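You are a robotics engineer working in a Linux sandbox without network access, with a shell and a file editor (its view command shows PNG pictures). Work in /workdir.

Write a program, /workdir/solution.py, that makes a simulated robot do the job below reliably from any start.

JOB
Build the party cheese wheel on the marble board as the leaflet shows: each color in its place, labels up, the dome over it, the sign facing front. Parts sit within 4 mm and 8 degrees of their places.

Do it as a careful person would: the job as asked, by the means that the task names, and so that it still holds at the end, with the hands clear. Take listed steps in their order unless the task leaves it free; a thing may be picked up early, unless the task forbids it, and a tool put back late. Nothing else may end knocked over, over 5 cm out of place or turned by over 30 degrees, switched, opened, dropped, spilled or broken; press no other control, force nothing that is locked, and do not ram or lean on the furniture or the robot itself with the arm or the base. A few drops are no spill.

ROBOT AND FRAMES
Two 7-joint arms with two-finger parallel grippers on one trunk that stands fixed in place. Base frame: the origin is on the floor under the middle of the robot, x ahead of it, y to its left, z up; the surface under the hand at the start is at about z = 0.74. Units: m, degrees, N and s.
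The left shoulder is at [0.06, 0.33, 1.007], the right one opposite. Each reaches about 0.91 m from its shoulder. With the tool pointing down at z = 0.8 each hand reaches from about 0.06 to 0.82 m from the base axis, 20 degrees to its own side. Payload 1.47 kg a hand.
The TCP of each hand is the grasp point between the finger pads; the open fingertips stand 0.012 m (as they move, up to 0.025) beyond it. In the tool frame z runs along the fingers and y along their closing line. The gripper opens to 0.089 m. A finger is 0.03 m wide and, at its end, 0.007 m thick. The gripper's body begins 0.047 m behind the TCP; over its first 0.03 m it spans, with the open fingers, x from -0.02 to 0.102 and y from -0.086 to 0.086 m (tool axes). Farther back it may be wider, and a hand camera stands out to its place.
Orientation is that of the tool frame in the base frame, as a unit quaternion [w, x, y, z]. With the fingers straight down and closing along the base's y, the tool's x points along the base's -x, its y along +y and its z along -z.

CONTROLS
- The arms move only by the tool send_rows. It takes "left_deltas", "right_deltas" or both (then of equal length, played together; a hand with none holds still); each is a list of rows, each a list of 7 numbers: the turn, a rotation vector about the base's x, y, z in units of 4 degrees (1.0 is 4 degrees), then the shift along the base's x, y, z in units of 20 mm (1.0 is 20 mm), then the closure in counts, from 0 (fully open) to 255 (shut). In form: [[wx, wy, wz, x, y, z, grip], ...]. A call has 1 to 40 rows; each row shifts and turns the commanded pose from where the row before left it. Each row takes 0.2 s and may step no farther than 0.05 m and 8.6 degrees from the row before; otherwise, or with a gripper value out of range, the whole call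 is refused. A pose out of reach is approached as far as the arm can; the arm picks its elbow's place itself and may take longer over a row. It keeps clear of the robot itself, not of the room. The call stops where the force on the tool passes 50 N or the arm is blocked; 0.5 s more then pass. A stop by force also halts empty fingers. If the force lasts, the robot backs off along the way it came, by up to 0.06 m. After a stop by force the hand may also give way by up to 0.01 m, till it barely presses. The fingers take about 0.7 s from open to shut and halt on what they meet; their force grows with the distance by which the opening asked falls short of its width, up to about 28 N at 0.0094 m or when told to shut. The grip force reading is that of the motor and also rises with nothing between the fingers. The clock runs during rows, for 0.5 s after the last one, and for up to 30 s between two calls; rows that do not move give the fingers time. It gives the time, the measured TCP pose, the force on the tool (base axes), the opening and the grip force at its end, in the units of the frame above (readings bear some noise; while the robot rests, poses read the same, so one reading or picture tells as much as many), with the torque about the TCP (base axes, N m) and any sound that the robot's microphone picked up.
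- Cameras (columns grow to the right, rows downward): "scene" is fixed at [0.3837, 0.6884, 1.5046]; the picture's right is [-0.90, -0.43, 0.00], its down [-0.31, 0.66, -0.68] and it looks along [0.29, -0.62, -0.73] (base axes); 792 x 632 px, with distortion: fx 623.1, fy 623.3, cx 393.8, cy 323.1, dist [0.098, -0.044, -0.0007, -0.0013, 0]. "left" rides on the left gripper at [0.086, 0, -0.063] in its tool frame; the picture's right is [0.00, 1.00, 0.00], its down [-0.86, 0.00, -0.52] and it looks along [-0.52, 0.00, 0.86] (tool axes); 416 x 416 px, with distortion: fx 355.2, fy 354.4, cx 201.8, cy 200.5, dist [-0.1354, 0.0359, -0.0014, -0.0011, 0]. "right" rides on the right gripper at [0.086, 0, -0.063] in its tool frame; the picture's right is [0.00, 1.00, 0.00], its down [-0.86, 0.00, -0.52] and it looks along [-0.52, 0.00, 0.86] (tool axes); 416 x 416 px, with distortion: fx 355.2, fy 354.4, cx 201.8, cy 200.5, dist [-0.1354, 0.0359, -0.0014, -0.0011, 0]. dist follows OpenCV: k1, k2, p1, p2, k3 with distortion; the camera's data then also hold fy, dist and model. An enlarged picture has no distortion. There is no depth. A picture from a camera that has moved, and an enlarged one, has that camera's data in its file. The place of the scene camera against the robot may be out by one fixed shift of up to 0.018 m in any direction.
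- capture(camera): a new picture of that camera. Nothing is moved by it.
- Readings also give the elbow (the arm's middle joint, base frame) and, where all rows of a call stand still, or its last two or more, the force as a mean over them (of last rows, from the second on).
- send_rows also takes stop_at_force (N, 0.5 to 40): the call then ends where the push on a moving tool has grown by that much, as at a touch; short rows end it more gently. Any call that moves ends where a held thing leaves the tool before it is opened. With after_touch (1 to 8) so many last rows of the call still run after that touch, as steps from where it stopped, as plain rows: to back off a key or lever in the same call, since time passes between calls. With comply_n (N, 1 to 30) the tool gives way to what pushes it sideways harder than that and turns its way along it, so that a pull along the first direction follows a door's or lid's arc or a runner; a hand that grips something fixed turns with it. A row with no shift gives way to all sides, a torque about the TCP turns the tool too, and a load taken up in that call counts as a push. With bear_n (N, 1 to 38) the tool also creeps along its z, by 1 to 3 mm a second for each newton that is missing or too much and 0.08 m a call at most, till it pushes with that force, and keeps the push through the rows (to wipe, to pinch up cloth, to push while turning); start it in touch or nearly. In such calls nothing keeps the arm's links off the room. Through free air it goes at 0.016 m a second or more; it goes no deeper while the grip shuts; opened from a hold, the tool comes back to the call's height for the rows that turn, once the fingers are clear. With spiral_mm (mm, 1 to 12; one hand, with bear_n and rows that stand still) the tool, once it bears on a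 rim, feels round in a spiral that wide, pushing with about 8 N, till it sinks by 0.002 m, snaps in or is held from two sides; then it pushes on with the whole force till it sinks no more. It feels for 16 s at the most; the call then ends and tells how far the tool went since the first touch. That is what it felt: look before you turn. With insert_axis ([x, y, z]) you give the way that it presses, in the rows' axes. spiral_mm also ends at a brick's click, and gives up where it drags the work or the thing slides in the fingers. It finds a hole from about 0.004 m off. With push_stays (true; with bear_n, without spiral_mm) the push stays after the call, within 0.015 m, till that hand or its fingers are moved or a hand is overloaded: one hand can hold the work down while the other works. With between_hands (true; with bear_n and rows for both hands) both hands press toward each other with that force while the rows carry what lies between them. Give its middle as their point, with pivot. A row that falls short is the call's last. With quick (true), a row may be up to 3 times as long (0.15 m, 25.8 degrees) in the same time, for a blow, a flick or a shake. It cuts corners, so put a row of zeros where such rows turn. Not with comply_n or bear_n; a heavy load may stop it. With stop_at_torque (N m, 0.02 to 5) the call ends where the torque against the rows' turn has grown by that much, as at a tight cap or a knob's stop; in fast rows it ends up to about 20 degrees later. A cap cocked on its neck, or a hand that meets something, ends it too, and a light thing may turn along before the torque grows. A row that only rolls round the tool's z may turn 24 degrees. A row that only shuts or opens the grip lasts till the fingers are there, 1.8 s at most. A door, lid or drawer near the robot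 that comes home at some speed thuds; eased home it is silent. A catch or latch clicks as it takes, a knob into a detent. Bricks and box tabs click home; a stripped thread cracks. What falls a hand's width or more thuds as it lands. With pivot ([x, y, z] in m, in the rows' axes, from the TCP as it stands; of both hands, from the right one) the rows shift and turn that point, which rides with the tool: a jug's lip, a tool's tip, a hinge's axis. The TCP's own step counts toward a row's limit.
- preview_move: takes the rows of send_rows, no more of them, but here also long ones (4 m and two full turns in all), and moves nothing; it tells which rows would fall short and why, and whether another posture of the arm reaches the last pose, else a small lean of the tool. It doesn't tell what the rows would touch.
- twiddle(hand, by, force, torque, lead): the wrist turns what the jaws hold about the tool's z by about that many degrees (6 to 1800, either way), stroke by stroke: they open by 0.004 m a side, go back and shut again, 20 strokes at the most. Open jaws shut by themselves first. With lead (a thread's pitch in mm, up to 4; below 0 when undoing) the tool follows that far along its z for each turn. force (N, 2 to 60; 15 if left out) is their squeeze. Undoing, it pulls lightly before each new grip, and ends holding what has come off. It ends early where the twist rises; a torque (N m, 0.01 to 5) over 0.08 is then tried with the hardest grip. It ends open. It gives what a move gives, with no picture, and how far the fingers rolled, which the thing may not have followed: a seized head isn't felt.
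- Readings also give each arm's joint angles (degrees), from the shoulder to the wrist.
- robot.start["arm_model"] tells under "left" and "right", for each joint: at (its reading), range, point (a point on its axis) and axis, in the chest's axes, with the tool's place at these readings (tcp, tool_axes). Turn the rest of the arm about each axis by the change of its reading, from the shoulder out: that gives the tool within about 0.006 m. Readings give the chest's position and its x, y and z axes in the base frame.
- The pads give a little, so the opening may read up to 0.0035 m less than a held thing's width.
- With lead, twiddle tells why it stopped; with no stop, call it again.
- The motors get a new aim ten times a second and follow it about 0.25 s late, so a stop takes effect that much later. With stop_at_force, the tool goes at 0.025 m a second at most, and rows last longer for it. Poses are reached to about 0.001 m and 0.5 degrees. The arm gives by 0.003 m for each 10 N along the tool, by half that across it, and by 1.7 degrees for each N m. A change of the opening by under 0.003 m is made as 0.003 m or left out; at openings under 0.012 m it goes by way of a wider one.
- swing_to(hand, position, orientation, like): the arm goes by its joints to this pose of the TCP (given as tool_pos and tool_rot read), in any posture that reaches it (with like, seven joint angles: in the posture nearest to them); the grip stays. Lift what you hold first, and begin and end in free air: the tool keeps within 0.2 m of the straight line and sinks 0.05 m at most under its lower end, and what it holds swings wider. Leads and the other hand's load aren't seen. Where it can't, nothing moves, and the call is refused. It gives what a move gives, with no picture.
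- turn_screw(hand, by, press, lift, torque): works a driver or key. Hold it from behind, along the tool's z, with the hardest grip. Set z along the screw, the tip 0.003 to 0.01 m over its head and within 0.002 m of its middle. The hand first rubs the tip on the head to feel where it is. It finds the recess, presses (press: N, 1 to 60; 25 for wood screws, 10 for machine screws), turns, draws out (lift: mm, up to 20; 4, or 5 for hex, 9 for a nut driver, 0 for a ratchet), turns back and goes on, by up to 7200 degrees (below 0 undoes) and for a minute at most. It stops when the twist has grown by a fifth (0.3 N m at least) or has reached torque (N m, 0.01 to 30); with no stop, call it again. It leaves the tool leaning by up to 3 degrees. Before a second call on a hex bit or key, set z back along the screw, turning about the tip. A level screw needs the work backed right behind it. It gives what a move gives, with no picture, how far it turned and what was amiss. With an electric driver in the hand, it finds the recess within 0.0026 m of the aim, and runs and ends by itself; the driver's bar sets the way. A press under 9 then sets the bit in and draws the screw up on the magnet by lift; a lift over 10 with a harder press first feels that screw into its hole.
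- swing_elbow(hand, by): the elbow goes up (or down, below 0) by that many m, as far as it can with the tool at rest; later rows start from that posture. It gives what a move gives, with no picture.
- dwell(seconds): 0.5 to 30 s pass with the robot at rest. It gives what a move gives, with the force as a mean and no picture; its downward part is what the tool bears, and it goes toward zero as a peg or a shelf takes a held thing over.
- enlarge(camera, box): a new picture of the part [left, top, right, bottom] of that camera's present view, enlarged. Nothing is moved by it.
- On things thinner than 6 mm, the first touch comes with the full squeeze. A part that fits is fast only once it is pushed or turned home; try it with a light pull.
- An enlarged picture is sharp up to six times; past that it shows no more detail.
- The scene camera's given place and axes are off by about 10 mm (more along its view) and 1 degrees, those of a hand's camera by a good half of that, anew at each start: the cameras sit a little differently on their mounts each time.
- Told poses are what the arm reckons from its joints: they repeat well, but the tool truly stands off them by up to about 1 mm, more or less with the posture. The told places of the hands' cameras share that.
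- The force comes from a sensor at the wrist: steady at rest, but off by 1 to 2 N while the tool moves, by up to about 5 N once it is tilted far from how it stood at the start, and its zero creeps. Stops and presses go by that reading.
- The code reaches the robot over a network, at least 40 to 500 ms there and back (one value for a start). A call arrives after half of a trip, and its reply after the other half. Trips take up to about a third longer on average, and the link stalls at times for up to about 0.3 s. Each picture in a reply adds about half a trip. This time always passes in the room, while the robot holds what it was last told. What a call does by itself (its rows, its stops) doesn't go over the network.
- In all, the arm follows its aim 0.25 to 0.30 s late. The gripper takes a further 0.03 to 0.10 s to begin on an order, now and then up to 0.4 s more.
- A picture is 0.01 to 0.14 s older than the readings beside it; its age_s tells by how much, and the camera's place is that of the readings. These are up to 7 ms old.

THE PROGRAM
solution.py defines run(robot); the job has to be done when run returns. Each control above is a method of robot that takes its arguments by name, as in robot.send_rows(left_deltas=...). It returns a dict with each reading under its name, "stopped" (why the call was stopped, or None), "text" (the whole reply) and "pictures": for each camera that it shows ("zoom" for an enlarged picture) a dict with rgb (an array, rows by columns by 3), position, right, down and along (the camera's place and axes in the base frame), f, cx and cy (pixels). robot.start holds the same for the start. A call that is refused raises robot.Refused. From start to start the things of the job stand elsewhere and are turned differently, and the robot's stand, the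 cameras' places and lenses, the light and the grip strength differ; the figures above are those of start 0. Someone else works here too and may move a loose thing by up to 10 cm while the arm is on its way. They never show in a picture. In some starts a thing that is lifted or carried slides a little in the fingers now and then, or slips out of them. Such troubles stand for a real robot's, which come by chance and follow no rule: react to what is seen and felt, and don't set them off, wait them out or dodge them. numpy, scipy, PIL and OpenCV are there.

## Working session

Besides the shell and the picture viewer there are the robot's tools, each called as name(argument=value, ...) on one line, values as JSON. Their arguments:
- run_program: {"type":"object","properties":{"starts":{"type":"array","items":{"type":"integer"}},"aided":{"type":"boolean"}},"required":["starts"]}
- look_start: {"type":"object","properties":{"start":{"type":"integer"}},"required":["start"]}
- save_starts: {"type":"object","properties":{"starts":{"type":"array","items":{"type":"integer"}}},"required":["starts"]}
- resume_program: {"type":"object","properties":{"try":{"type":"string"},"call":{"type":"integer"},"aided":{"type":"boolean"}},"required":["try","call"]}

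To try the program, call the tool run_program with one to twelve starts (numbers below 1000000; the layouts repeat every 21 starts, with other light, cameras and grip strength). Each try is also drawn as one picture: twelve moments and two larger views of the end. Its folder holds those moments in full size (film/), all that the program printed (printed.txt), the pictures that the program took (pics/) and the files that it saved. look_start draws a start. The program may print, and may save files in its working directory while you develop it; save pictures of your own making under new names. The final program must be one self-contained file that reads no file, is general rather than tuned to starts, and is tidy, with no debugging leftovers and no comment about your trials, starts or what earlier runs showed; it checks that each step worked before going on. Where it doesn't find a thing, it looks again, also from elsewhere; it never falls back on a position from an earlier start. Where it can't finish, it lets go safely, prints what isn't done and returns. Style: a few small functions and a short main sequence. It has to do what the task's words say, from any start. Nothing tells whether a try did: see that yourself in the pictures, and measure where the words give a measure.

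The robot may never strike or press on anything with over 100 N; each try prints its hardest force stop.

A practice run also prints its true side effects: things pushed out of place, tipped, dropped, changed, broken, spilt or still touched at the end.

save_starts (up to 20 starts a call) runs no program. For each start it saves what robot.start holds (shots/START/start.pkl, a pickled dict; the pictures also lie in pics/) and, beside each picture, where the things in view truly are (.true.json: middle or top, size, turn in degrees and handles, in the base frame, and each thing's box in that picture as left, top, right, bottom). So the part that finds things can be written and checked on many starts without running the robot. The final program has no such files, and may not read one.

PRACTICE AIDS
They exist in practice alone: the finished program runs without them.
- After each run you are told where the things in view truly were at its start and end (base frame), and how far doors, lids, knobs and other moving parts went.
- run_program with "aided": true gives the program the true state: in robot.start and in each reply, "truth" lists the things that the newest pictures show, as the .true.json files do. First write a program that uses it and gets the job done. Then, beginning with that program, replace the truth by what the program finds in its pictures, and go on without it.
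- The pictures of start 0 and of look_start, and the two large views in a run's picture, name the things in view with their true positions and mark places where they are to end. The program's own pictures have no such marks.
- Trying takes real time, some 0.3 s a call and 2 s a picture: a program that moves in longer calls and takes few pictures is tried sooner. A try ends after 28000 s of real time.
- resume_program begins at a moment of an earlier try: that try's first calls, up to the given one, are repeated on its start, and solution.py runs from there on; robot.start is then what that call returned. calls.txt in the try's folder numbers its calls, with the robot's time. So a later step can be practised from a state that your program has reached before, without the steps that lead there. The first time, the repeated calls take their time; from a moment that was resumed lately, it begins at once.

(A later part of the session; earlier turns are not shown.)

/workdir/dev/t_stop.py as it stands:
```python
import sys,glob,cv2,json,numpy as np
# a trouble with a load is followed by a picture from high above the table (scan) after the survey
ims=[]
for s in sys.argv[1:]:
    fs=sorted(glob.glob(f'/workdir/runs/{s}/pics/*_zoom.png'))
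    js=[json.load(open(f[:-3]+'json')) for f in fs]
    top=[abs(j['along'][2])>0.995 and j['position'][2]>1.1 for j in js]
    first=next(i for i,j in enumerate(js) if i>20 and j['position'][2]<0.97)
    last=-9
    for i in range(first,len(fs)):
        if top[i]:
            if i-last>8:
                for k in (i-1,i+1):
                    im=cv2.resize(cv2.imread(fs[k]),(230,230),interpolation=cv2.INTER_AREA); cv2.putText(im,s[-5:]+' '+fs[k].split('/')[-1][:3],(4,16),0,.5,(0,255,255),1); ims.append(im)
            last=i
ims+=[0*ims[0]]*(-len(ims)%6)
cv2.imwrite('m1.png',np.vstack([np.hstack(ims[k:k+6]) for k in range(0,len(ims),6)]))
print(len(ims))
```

run_program(starts=[31123,31115,31103,31104,31105,31106,31107,31108,31109,31110,31111,31112])

```text
start 31123: the program ran to its end; ended at 637 s after 500 calls; force stops 0; side effects: none; picture: runs/036_start31123/film.png
truly, at the start (base frame, m): edam cheese piece middle [0.38, -0.15, 0.762], turned -114.0 degrees; brie cheese piece middle [0.75, 0.17, 0.762], turned -76.0 degrees; sage cheese piece middle [0.579, -0.21, 0.762], turned 9.0 degrees; cheddar cheese piece middle [0.395, 0.142, 0.762], turned -127.0 degrees; pepper cheese piece middle [0.551, 0.217, 0.762], turned 63.0 degrees; swiss cheese piece middle [0.577, -0.309, 0.762], turned 48.0 degrees; wine cheese piece middle [0.483, -0.017, 0.762], turned 146.0 degrees; smoked cheese piece middle [0.64, 0.281, 0.762], turned 124.0 degrees; fig jam jar middle [0.744, -0.4, 0.772], turned -19.0 degrees; cheese dome middle [0.819, 0.358, 0.794], turned 13.0 degrees; sign post middle [0.747, -0.309, 0.798], turned -71.0 degrees; wheel price sign middle [0.837, -0.332, 0.779], turned -114.0 degrees; marble board middle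 [0.668, 0.005, 0.763], turned -90.0 degrees
truly, at the end (base frame, m): edam cheese piece middle [0.596, 0.005, 0.782], turned -90.0 degrees; brie cheese piece middle [0.612, -0.033, 0.782], turned -45.0 degrees; sage cheese piece middle [0.651, -0.049, 0.782], turned 0.0 degrees; cheddar cheese piece middle [0.689, -0.033, 0.782], turned 45.0 degrees; pepper cheese piece middle [0.704, 0.005, 0.782], turned 90.0 degrees; swiss cheese piece middle [0.689, 0.044, 0.782], turned 135.0 degrees; wine cheese piece middle [0.65, 0.06, 0.782], turned -179.0 degrees; smoked cheese piece middle [0.612, 0.043, 0.782], turned -135.0 degrees; fig jam jar middle [0.65, 0.005, 0.792], turned -89.0 degrees; cheese dome middle [0.651, 0.005, 0.814], turned 15.0 degrees; sign post middle [0.772, 0.005, 0.822], turned -90.0 degrees; wheel price sign middle [0.77, 0.005, 0.897], turned -90.0 degrees
The party wheel is built.

start 31115: the program ran to its end; ended at 1033 s after 735 calls; force stops 0; side effects: none; picture: runs/036_start31115/film.png
truly, at the start (base frame, m): edam cheese piece middle [0.614, -0.356, 0.762], turned 29.0 degrees; brie cheese piece middle [0.535, 0.172, 0.762], turned 69.0 degrees; sage cheese piece middle [0.865, -0.405, 0.762], turned -60.0 degrees; cheddar cheese piece middle [0.683, 0.243, 0.762], turned -86.0 degrees; pepper cheese piece middle [0.442, 0.301, 0.762], turned 13.0 degrees; swiss cheese piece middle [0.695, -0.224, 0.762], turned -32.0 degrees; wine cheese piece middle [0.485, -0.003, 0.762], turned 166.0 degrees; smoked cheese piece middle [0.651, 0.127, 0.762], turned 56.0 degrees; fig jam jar middle [0.572, -0.259, 0.772], turned 51.0 degrees; cheese dome middle [0.831, 0.271, 0.794], turned -94.0 degrees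; sign post middle [0.682, -0.312, 0.798], turned -83.0 degrees; wheel price sign middle [0.779, -0.391, 0.779], turned -86.0 degrees; marble board middle [0.668, -0.045, 0.763], turned -90.0 degrees
truly, at the end (base frame, m): edam cheese piece middle [0.596, -0.045, 0.782], turned -90.0 degrees; brie cheese piece middle [0.612, -0.083, 0.782], turned -45.0 degrees; sage cheese piece middle [0.65, -0.098, 0.782], turned 0.0 degrees; cheddar cheese piece middle [0.688, -0.082, 0.782], turned 45.0 degrees; pepper cheese piece middle [0.704, -0.044, 0.782], turned 90.0 degrees; swiss cheese piece middle [0.688, -0.006, 0.782], turned 135.0 degrees; wine cheese piece middle [0.65, 0.008, 0.782], turned -180.0 degrees; smoked cheese piece middle [0.612, -0.006, 0.782], turned -135.0 degrees; fig jam jar middle [0.651, -0.044, 0.792], turned -89.0 degrees; cheese dome middle [0.65, -0.045, 0.814], turned -97.0 degrees; sign post middle [0.772, -0.045, 0.822], turned -90.0 degrees; wheel price sign middle [0.771, -0.045, 0.897], turned -90.0 degrees
cheddar: the arm was stopped on its way
brie: it is no longer where it was
wine: the arm was stopped on its way
jar: the hand was stopped as it rose
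The party wheel is built.

start 31103: the program ran to its end; ended at 764 s after 576 calls; force stops 0; side effects: none; picture: runs/036_start31103/film.png
truly, at the start (base frame, m): edam cheese piece middle [0.533, -0.288, 0.762], turned 150.0 degrees; brie cheese piece middle [0.495, 0.113, 0.762], turned -30.0 degrees; sage cheese piece middle [0.675, -0.22, 0.762], turned 63.0 degrees; cheddar cheese piece middle [0.401, -0.118, 0.762], turned -163.0 degrees; pepper cheese piece middle [0.374, 0.092, 0.762], turned 100.0 degrees; swiss cheese piece middle [0.413, -0.336, 0.762], turned 16.0 degrees; wine cheese piece middle [0.375, -0.21, 0.762], turned -89.0 degrees; smoked cheese piece middle [0.748, 0.129, 0.762], turned -122.0 degrees; fig jam jar middle [0.783, -0.203, 0.772], turned 110.0 degrees; cheese dome middle [0.745, 0.367, 0.794], turned -89.0 degrees; sign post middle [0.595, -0.364, 0.798], turned -74.0 degrees; wheel price sign middle [0.694, -0.429, 0.779], turned -76.0 degrees; marble board middle [0.618, -0.045, 0.763], turned -90.0 degrees; sign block middle [0.687, -0.406, 0.751], turned -76.0 degrees
truly, at the end (base frame, m): edam cheese piece middle [0.547, -0.044, 0.782], turned -90.0 degrees; brie cheese piece middle [0.562, -0.083, 0.782], turned -45.0 degrees; sage cheese piece middle [0.6, -0.099, 0.782], turned 0.0 degrees; cheddar cheese piece middle [0.638, -0.083, 0.782], turned 45.0 degrees; pepper cheese piece middle [0.655, -0.044, 0.782], turned 90.0 degrees; swiss cheese piece middle [0.64, -0.006, 0.782], turned 135.0 degrees; wine cheese piece middle [0.6, 0.009, 0.782], turned -179.0 degrees; smoked cheese piece middle [0.562, -0.007, 0.782], turned -134.0 degrees; fig jam jar middle [0.6, -0.045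, 0.792], turned -92.0 degrees; cheese dome middle [0.6, -0.045, 0.814], turned -92.0 degrees; sign post middle [0.722, -0.045, 0.822], turned 90.0 degrees; wheel price sign middle [0.721, -0.045, 0.897], turned -90.0 degrees
post: the arm was stopped on its way
The party wheel is built.

start 31104: the program ran to its end; ended at 705 s after 508 calls; force stops 0; side effects: none; picture: runs/036_start31104/film.png
truly, at the start (base frame, m): edam cheese piece middle [0.539, -0.366, 0.762], turned -154.0 degrees; brie cheese piece middle [0.418, 0.195, 0.762], turned -113.0 degrees; sage cheese piece middle [0.747, -0.166, 0.762], turned -56.0 degrees; cheddar cheese piece middle [0.529, 0.411, 0.762], turned -50.0 degrees; pepper cheese piece middle [0.423, -0.11, 0.762], turned 61.0 degrees; swiss cheese piece middle [0.548, -0.159, 0.762], turned -166.0 degrees; wine cheese piece middle [0.647, -0.304, 0.762], turned -52.0 degrees; smoked cheese piece middle [0.525, 0.304, 0.762], turned 160.0 degrees; fig jam jar middle [0.801, -0.427, 0.772], turned -147.0 degrees; cheese dome middle [0.7, 0.337, 0.794], turned -91.0 degrees; sign post middle [0.646, -0.467, 0.798], turned 35.0 degrees; wheel price sign middle [0.731, -0.334, 0.779], turned -90.0 degrees; marble board middle [0.618, 0.005, 0.763], turned -90.0 degrees
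truly, at the end (base frame, m): edam cheese piece middle [0.546, 0.006, 0.782], turned -90.0 degrees; brie cheese piece middle [0.562, -0.034, 0.782], turned -45.0 degrees; sage cheese piece middle [0.6, -0.048, 0.782], turned 0.0 degrees; cheddar cheese piece middle [0.639, -0.034, 0.782], turned 45.0 degrees; pepper cheese piece middle [0.654, 0.006, 0.782], turned 90.0 degrees; swiss cheese piece middle [0.639, 0.043, 0.782], turned 135.0 degrees; wine cheese piece middle [0.6, 0.06, 0.782], turned 179.0 degrees; smoked cheese piece middle [0.562, 0.044, 0.782], turned -135.0 degrees; fig jam jar middle [0.6, 0.006, 0.792], turned -91.0 degrees; cheese dome middle [0.601, 0.004, 0.814], turned 103.0 degrees; sign post middle [0.722, 0.005, 0.822], turned 90.0 degrees; wheel price sign middle [0.721, 0.005, 0.897], turned -89.0 degrees
The party wheel is built.

start 31105: the program ran to its end; ended at 889 s after 573 calls; force stops 0; side effects: none; picture: runs/036_start31105/film.png
truly, at the start (base frame, m): edam cheese piece middle [0.448, -0.101, 0.762], turned -135.0 degrees; brie cheese piece middle [0.533, 0.31, 0.762], turned 116.0 degrees; sage cheese piece middle [0.602, -0.412, 0.762], turned -175.0 degrees; cheddar cheese piece middle [0.434, 0.048, 0.762], turned -114.0 degrees; pepper cheese piece middle [0.552, 0.182, 0.762], turned -34.0 degrees; swiss cheese piece middle [0.639, -0.249, 0.762], turned 74.0 degrees; wine cheese piece middle [0.456, -0.274, 0.762], turned -143.0 degrees; smoked cheese piece middle [0.732, 0.178, 0.762], turned -165.0 degrees; fig jam jar middle [0.634, -0.149, 0.772], turned 28.0 degrees; cheese dome middle [0.731, 0.384, 0.794], turned -61.0 degrees; sign post middle [0.822, -0.406, 0.798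], turned 62.0 degrees; wheel price sign middle [0.782, -0.286, 0.779], turned -97.0 degrees; goat slat middle [0.496, -1.0, 0.761], turned -90.0 degrees; title slat middle [0.542, -1.0, 0.761], turned -90.0 degrees; feta slat middle [0.588, -1.0, 0.761], turned -90.0 degrees; marble board middle [0.668, 0.005, 0.763], turned -90.0 degrees
truly, at the end (base frame, m): edam cheese piece middle [0.597, 0.005, 0.782], turned -90.0 degrees; brie cheese piece middle [0.612, -0.034, 0.782], turned -45.0 degrees; sage cheese piece middle [0.65, -0.049, 0.782], turned 0.0 degrees; cheddar cheese piece middle [0.689, -0.033, 0.782], turned 45.0 degrees; pepper cheese piece middle [0.704, 0.006, 0.782], turned 90.0 degrees; swiss cheese piece middle [0.689, 0.044, 0.782], turned 135.0 degrees; wine cheese piece middle [0.65, 0.058, 0.782], turned 180.0 degrees; smoked cheese piece middle [0.612, 0.043, 0.782], turned -135.0 degrees; fig jam jar middle [0.65, 0.006, 0.792], turned -90.0 degrees; cheese dome middle [0.651, 0.006, 0.814], turned -60.0 degrees; sign post middle [0.772, 0.006, 0.822], turned 91.0 degrees; wheel price sign middle [0.77, 0.005, 0.897], turned -89.0 degrees
edam: the arm was stopped on its way
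dome: it is no longer where it was
The party wheel is built.

start 31106: the program ran to its end; ended at 721 s after 517 calls; force stops 0; side effects: none; picture: runs/036_start31106/film.png
truly, at the start (base frame, m): edam cheese piece middle [0.535, -0.57, 0.762], turned 41.0 degrees; brie cheese piece middle [0.401, 0.012, 0.762], turned 124.0 degrees; sage cheese piece middle [0.645, -0.46, 0.762], turned 169.0 degrees; cheddar cheese piece middle [0.392, -0.108, 0.762], turned -157.0 degrees; pepper cheese piece middle [0.51, 0.047, 0.762], turned -51.0 degrees; swiss cheese piece middle [0.523, -0.472, 0.762], turned 113.0 degrees; wine cheese piece middle [0.605, -0.371, 0.762], turned -119.0 degrees; smoked cheese piece middle [0.607, 0.046, 0.762], turned 81.0 degrees; fig jam jar middle [0.334, -0.205, 0.772], turned 111.0 degrees; cheese dome middle [0.884, 0.158, 0.794], turned 3.0 degrees; sign post middle [0.749, -0.317, 0.798], turned -131.0 degrees; wheel price sign middle [0.731, -0.484, 0.779], turned -90.0 degrees; marble board middle [0.618, -0.145, 0.763], turned -90.0 degrees; sign block middle [0.73, -0.46, 0.751], turned -90.0 degrees
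truly, at the end (base frame, m): edam cheese piece middle [0.546, -0.145, 0.782], turned -90.0 degrees; brie cheese piece middle [0.562, -0.183, 0.782], turned -45.0 degrees; sage cheese piece middle [0.6, -0.199, 0.782], turned 0.0 degrees; cheddar cheese piece middle [0.638, -0.183, 0.782], turned 45.0 degrees; pepper cheese piece middle [0.654, -0.144, 0.782], turned 90.0 degrees; swiss cheese piece middle [0.639, -0.107, 0.782], turned 135.0 degrees; wine cheese piece middle [0.599, -0.09, 0.782], turned 180.0 degrees; smoked cheese piece middle [0.562, -0.107, 0.782], turned -135.0 degrees; fig jam jar middle [0.6, -0.146, 0.792], turned -88.0 degrees; cheese dome middle [0.601, -0.145, 0.814], turned -65.0 degrees; sign post middle [0.722, -0.145, 0.822], turned -90.0 degrees; wheel price sign middle [0.721, -0.144, 0.897], turned -90.0 degrees
The party wheel is built.

start 31107: the program ran to its end; ended at 978 s after 657 calls; force stops 0; side effects: none; picture: runs/036_start31107/film.png
truly, at the start (base frame, m): edam cheese piece middle [0.431, -0.213, 0.762], turned 5.0 degrees; brie cheese piece middle [0.597, 0.08, 0.762], turned -45.0 degrees; sage cheese piece middle [0.621, -0.277, 0.762], turned 115.0 degrees; cheddar cheese piece middle [0.611, 0.236, 0.762], turned -76.0 degrees; pepper cheese piece middle [0.438, 0.065, 0.762], turned 162.0 degrees; swiss cheese piece middle [0.496, -0.487, 0.762], turned 112.0 degrees; wine cheese piece middle [0.348, -0.321, 0.762], turned 155.0 degrees; smoked cheese piece middle [0.513, 0.308, 0.762], turned 30.0 degrees; fig jam jar middle [0.764, -0.496, 0.772], turned 40.0 degrees; cheese dome middle [0.778, 0.201, 0.794], turned -22.0 degrees; sign post middle [0.727, -0.249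, 0.798], turned -84.0 degrees; wheel price sign middle [0.674, -0.485, 0.779], turned -73.0 degrees; marble board middle [0.618, -0.095, 0.763], turned -90.0 degrees; sign block middle [0.666, -0.463, 0.751], turned -73.0 degrees
truly, at the end (base frame, m): edam cheese piece middle [0.546, -0.095, 0.782], turned -90.0 degrees; brie cheese piece middle [0.562, -0.133, 0.782], turned -45.0 degrees; sage cheese piece middle [0.6, -0.149, 0.782], turned 0.0 degrees; cheddar cheese piece middle [0.639, -0.133, 0.782], turned 45.0 degrees; pepper cheese piece middle [0.654, -0.095, 0.782], turned 90.0 degrees; swiss cheese piece middle [0.639, -0.057, 0.782], turned 135.0 degrees; wine cheese piece middle [0.6, -0.04, 0.782], turned -179.0 degrees; smoked cheese piece middle [0.561, -0.056, 0.782], turned -135.0 degrees; fig jam jar middle [0.6, -0.094, 0.792], turned -85.0 degrees; cheese dome middle [0.601, -0.095, 0.814], turned -20.0 degrees; sign post middle [0.722, -0.094, 0.822], turned -90.0 degrees; wheel price sign middle [0.721, -0.094, 0.897], turned -90.0 degrees
swiss: the arm was stopped on its way
cheddar: the arm was stopped on its way
sage: it is no longer where it was
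jar: the hand was stopped as it rose
The party wheel is built.

start 31108: the program ran to its end; ended at 760 s after 520 calls; force stops 0; side effects: none; picture: runs/036_start31108/film.png
truly, at the start (base frame, m): edam cheese piece middle [0.355, -0.058, 0.762], turned -20.0 degrees; brie cheese piece middle [0.591, 0.187, 0.762], turned -15.0 degrees; sage cheese piece middle [0.548, -0.172, 0.762], turned 167.0 degrees; cheddar cheese piece middle [0.422, 0.275, 0.762], turned -175.0 degrees; pepper cheese piece middle [0.428, 0.142, 0.762], turned -142.0 degrees; swiss cheese piece middle [0.379, -0.222, 0.762], turned -157.0 degrees; wine cheese piece middle [0.742, -0.144, 0.762], turned 175.0 degrees; smoked cheese piece middle [0.435, 0.372, 0.762], turned -66.0 degrees; fig jam jar middle [0.68, 0.172, 0.772], turned -127.0 degrees; cheese dome middle [0.753, 0.41, 0.794], turned 123.0 degrees; sign post middle [0.592, -0.237, 0.798], turned -71.0 degrees; wheel price sign middle [0.764, -0.359, 0.779], turned -78.0 degrees; marble board middle [0.618, 0.005, 0.763], turned -90.0 degrees
truly, at the end (base frame, m): brie cheese piece middle [0.562, -0.034, 0.782], turned -45.0 degrees; cheddar cheese piece middle [0.638, -0.033, 0.782], turned 45.0 degrees; pepper cheese piece middle [0.655, 0.004, 0.782], turned 90.0 degrees; swiss cheese piece middle [0.638, 0.043, 0.782], turned 135.0 degrees; wine cheese piece middle [0.6, 0.059, 0.782], turned -180.0 degrees; smoked cheese piece middle [0.562, 0.042, 0.782], turned -135.0 degrees; fig jam jar middle [0.601, 0.004, 0.792], turned -90.0 degrees; cheese dome middle [0.602, 0.004, 0.814], turned 122.0 degrees; sign post middle [0.722, 0.005, 0.822], turned -90.0 degrees; wheel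 price sign middle [0.721, 0.006, 0.897], turned -90.0 degrees
pepper: it is no longer where it was
The party wheel is built.

start 31109: the program ran to its end; ended at 783 s after 544 calls; force stops 0; side effects: none; picture: runs/036_start31109/film.png
truly, at the start (base frame, m): edam cheese piece middle [0.819, -0.39, 0.762], turned 47.0 degrees; brie cheese piece middle [0.409, 0.048, 0.762], turned 101.0 degrees; sage cheese piece middle [0.41, -0.347, 0.762], turned -71.0 degrees; cheddar cheese piece middle [0.488, 0.313, 0.762], turned 158.0 degrees; pepper cheese piece middle [0.729, 0.169, 0.762], turned 74.0 degrees; swiss cheese piece middle [0.543, -0.2, 0.762], turned -164.0 degrees; wine cheese piece middle [0.442, -0.164, 0.762], turned 69.0 degrees; smoked cheese piece middle [0.539, 0.172, 0.762], turned 7.0 degrees; fig jam jar middle [0.505, -0.275, 0.772], turned -162.0 degrees; cheese dome middle [0.668, 0.417, 0.794], turned 154.0 degrees; sign post middle [0.624, -0.348, 0.798], turned 50.0 degrees; wheel price sign middle [0.655, -0.259, 0.779], turned -94.0 degrees; marble board middle [0.618, 0.005, 0.763], turned -90.0 degrees; sign block middle [0.656, -0.235, 0.751], turned -94.0 degrees
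truly, at the end (base frame, m): brie cheese piece middle [0.562, -0.033, 0.782], turned -45.0 degrees; cheddar cheese piece middle [0.638, -0.034, 0.782], turned 45.0 degrees; pepper cheese piece middle [0.654, 0.005, 0.782], turned 90.0 degrees; swiss cheese piece middle [0.64, 0.044, 0.782], turned 135.0 degrees; wine cheese piece middle [0.6, 0.058, 0.782], turned -180.0 degrees; smoked cheese piece middle [0.562, 0.043, 0.782], turned -135.0 degrees; fig jam jar middle [0.601, 0.005, 0.792], turned -92.0 degrees; cheese dome middle [0.601, 0.005, 0.814], turned -36.0 degrees; sign post middle [0.722, 0.005, 0.822], turned 90.0 degrees; wheel price sign middle [0.722, 0.006, 0.897], turned -90.0 degrees
sage: it is no longer where it was
The party wheel is built.

start 31110: the program ran to its end; ended at 1021 s after 545 calls; force stops 0; side effects: none; picture: runs/036_start31110/film.png
truly, at the start (base frame, m): edam cheese piece middle [0.405, -0.048, 0.762], turned -63.0 degrees; brie cheese piece middle [0.695, 0.206, 0.762], turned -179.0 degrees; sage cheese piece middle [0.555, -0.102, 0.762], turned -95.0 degrees; cheddar cheese piece middle [0.561, 0.259, 0.762], turned 92.0 degrees; pepper cheese piece middle [0.494, 0.428, 0.762], turned 159.0 degrees; swiss cheese piece middle [0.433, -0.305, 0.762], turned 114.0 degrees; wine cheese piece middle [0.61, -0.303, 0.762], turned -116.0 degrees; smoked cheese piece middle [0.618, 0.359, 0.762], turned 22.0 degrees; fig jam jar middle [0.765, -0.168, 0.772], turned -41.0 degrees; cheese dome middle [0.811, 0.376, 0.794], turned -101.0 degrees; sign post middle [0.657, -0.086, 0.798], turned -36.0 degrees; wheel price sign middle [0.719, -0.321, 0.779], turned -93.0 degrees; marble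 board middle [0.618, 0.055, 0.763], turned -90.0 degrees; sign block middle [0.72, -0.297, 0.751], turned -93.0 degrees
truly, at the end (base frame, m): edam cheese piece middle [0.546, 0.055, 0.782], turned -90.0 degrees; brie cheese piece middle [0.562, 0.017, 0.782], turned -45.0 degrees; sage cheese piece middle [0.6, 0.002, 0.782], turned 0.0 degrees; cheddar cheese piece middle [0.639, 0.016, 0.782], turned 45.0 degrees; pepper cheese piece middle [0.654, 0.055, 0.782], turned 90.0 degrees; swiss cheese piece middle [0.639, 0.093, 0.782], turned 135.0 degrees; wine cheese piece middle [0.6, 0.109, 0.782], turned -179.0 degrees; smoked cheese piece middle [0.562, 0.093, 0.782], turned -135.0 degrees; fig jam jar middle [0.6, 0.056, 0.792], turned -92.0 degrees; cheese dome middle [0.601, 0.055, 0.814], turned -147.0 degrees; sign post middle [0.722, 0.055, 0.822], turned -90.0 degrees; wheel price sign middle [0.72, 0.055, 0.897], turned -90.0 degrees
pepper: it is no longer where it was
The party wheel is built.

start 31111: the program ran to its end; ended at 838 s after 632 calls; force stops 0; side effects: none; picture: runs/036_start31111/film.png
truly, at the start (base frame, m): edam cheese piece middle [0.698, -0.202, 0.762], turned -86.0 degrees; brie cheese piece middle [0.737, 0.114, 0.762], turned 96.0 degrees; sage cheese piece middle [0.438, -0.358, 0.762], turned 61.0 degrees; cheddar cheese piece middle [0.536, 0.37, 0.762], turned 6.0 degrees; pepper cheese piece middle [0.421, 0.129, 0.762], turned -101.0 degrees; swiss cheese piece middle [0.546, -0.327, 0.762], turned -158.0 degrees; wine cheese piece middle [0.591, -0.207, 0.762], turned 83.0 degrees; smoked cheese piece middle [0.56, 0.285, 0.762], turned -44.0 degrees; fig jam jar middle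 [0.431, -0.212, 0.772], turned -18.0 degrees; cheese dome middle [0.802, 0.322, 0.794], turned 43.0 degrees; sign post middle [0.786, -0.398, 0.798], turned 127.0 degrees; wheel price sign middle [0.71, -0.425, 0.779], turned -87.0 degrees; marble board middle [0.618, -0.045, 0.763], turned -90.0 degrees
truly, at the end (base frame, m): edam cheese piece middle [0.545, -0.044, 0.782], turned -90.0 degrees; brie cheese piece middle [0.562, -0.083, 0.782], turned -45.0 degrees; sage cheese piece middle [0.6, -0.099, 0.782], turned 0.0 degrees; cheddar cheese piece middle [0.639, -0.083, 0.782], turned 45.0 degrees; pepper cheese piece middle [0.654, -0.045, 0.782], turned 90.0 degrees; swiss cheese piece middle [0.639, -0.006, 0.782], turned 135.0 degrees; wine cheese piece middle [0.6, 0.008, 0.782], turned -180.0 degrees; smoked cheese piece middle [0.563, -0.007, 0.782], turned -135.0 degrees; fig jam jar middle [0.601, -0.045, 0.792], turned -91.0 degrees; cheese dome middle [0.601, -0.046, 0.814], turned 61.0 degrees; sign post middle [0.722, -0.045, 0.822], turned 90.0 degrees; wheel price sign middle [0.72, -0.044, 0.897], turned -90.0 degrees
swiss: the arm was stopped on its way
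sage: the arm was stopped on its way
brie: the arm was stopped on its way
The party wheel is built.

start 31112: the program ran to its end; ended at 927 s after 654 calls; force stops 0; side effects: none; picture: runs/036_start31112/film.png
truly, at the start (base frame, m): edam cheese piece middle [0.542, -0.501, 0.762], turned -83.0 degrees; brie cheese piece middle [0.648, 0.166, 0.762], turned -6.0 degrees; sage cheese piece middle [0.375, -0.164, 0.762], turned -90.0 degrees; cheddar cheese piece middle [0.488, 0.173, 0.762], turned 11.0 degrees; pepper cheese piece middle [0.386, 0.018, 0.762], turned 101.0 degrees; swiss cheese piece middle [0.541, -0.4, 0.762], turned -167.0 degrees; wine cheese piece middle [0.693, -0.324, 0.762], turned -35.0 degrees; smoked cheese piece middle [0.543, 0.071, 0.762], turned 96.0 degrees; fig jam jar middle [0.545, -0.283, 0.772], turned 153.0 degrees; cheese dome middle [0.758, 0.328, 0.794], turned -112.0 degrees; sign post middle [0.779, 0.073, 0.798], turned -107.0 degrees; wheel price sign middle [0.747, -0.474, 0.779], turned -93.0 degrees; marble board middle [0.618, -0.095, 0.763], turned -90.0 degrees
truly, at the end (base frame, m): edam cheese piece middle [0.547, -0.095, 0.782], turned -90.0 degrees; brie cheese piece middle [0.562, -0.133, 0.782], turned -45.0 degrees; sage cheese piece middle [0.601, -0.149, 0.782], turned 0.0 degrees; cheddar cheese piece middle [0.639, -0.132, 0.782], turned 45.0 degrees; pepper cheese piece middle [0.654, -0.094, 0.782], turned 90.0 degrees; swiss cheese piece middle [0.639, -0.056, 0.782], turned 135.0 degrees; wine cheese piece middle [0.6, -0.041, 0.782], turned -180.0 degrees; smoked cheese piece middle [0.562, -0.057, 0.782], turned -135.0 degrees; fig jam jar middle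 [0.601, -0.095, 0.792], turned -91.0 degrees; cheese dome middle [0.6, -0.095, 0.814], turned -171.0 degrees; sign post middle [0.722, -0.095, 0.822], turned -90.0 degrees; wheel price sign middle [0.72, -0.095, 0.897], turned -90.0 degrees
smoked: the arm was stopped on its way
smoked: it is no longer where it was
The party wheel is built.
```

```bash
cd /workdir/dev && cmp ../solution.py final_036.py && echo same && python3 - <<'E'
import glob,cv2,numpy as np
ims=[]
for r in ('036_start31108','036_start31109'):
    fs=sorted(glob.glob(f'/workdir/runs/{r}/pics/*_zoom.png'))
    for f in fs[-3:]:
        im=cv2.resize(cv2.imread(f),(416,416)); cv2.putText(im,r[-5:]+' '+f.split('/')[-1][:3],(4,16),0,.5,(0,255,255),1); ims.append(im)
cv2.imwrite('m2.png',np.vstack([np.hstack(ims[:3]),np.hstack(ims[3:])]))
E
python3 t_stop.py $(cd ../runs; ls -d 036_*)
```

```text
same
42
```

View /workdir/dev/m2.png

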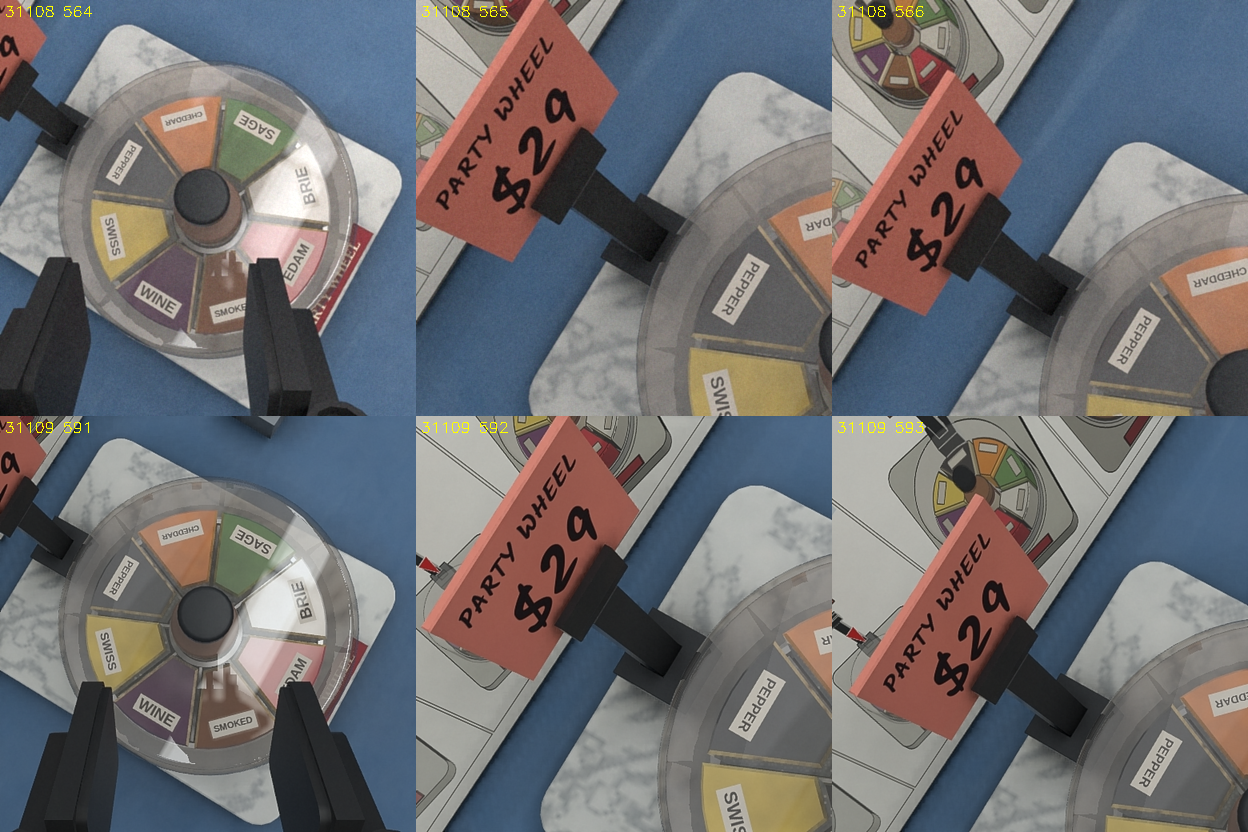

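View /workdir/dev/m1.png

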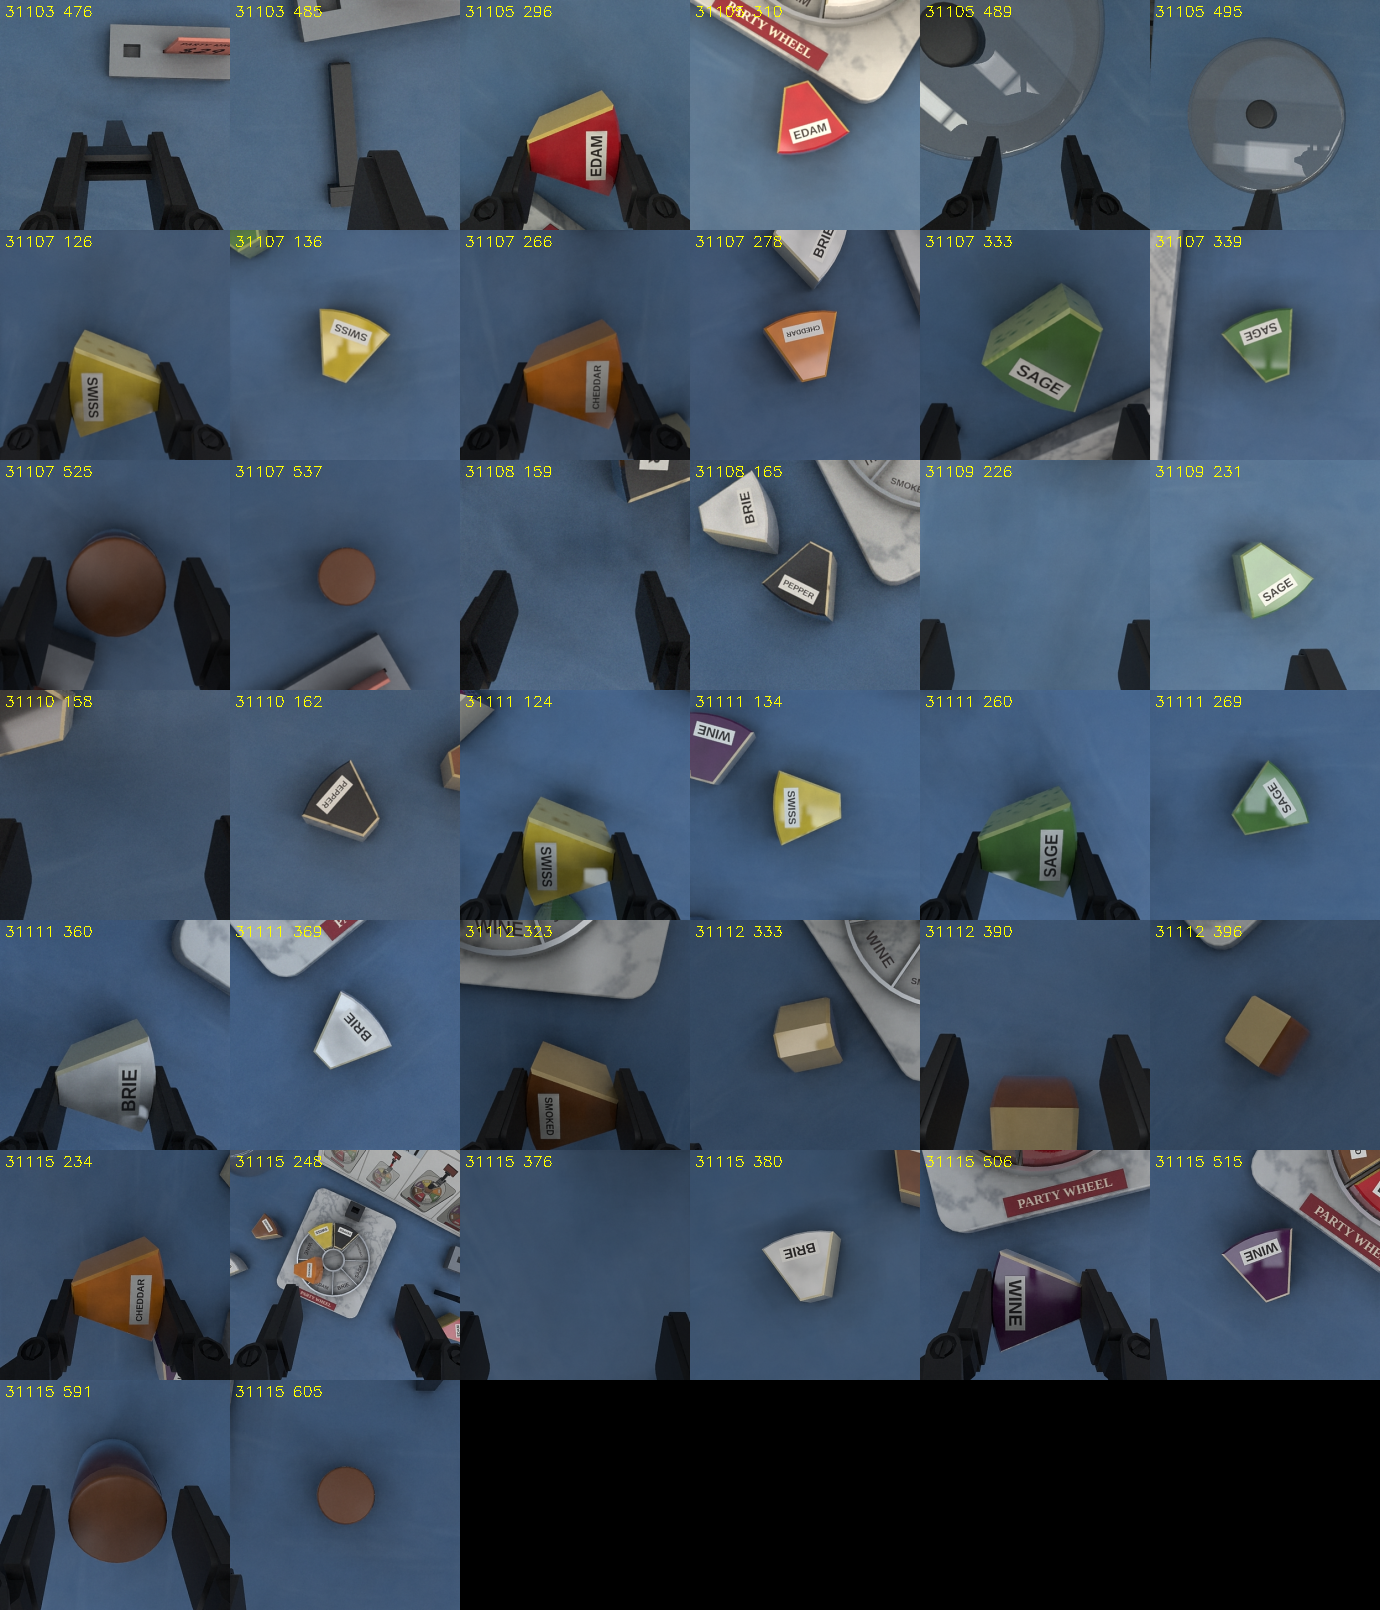

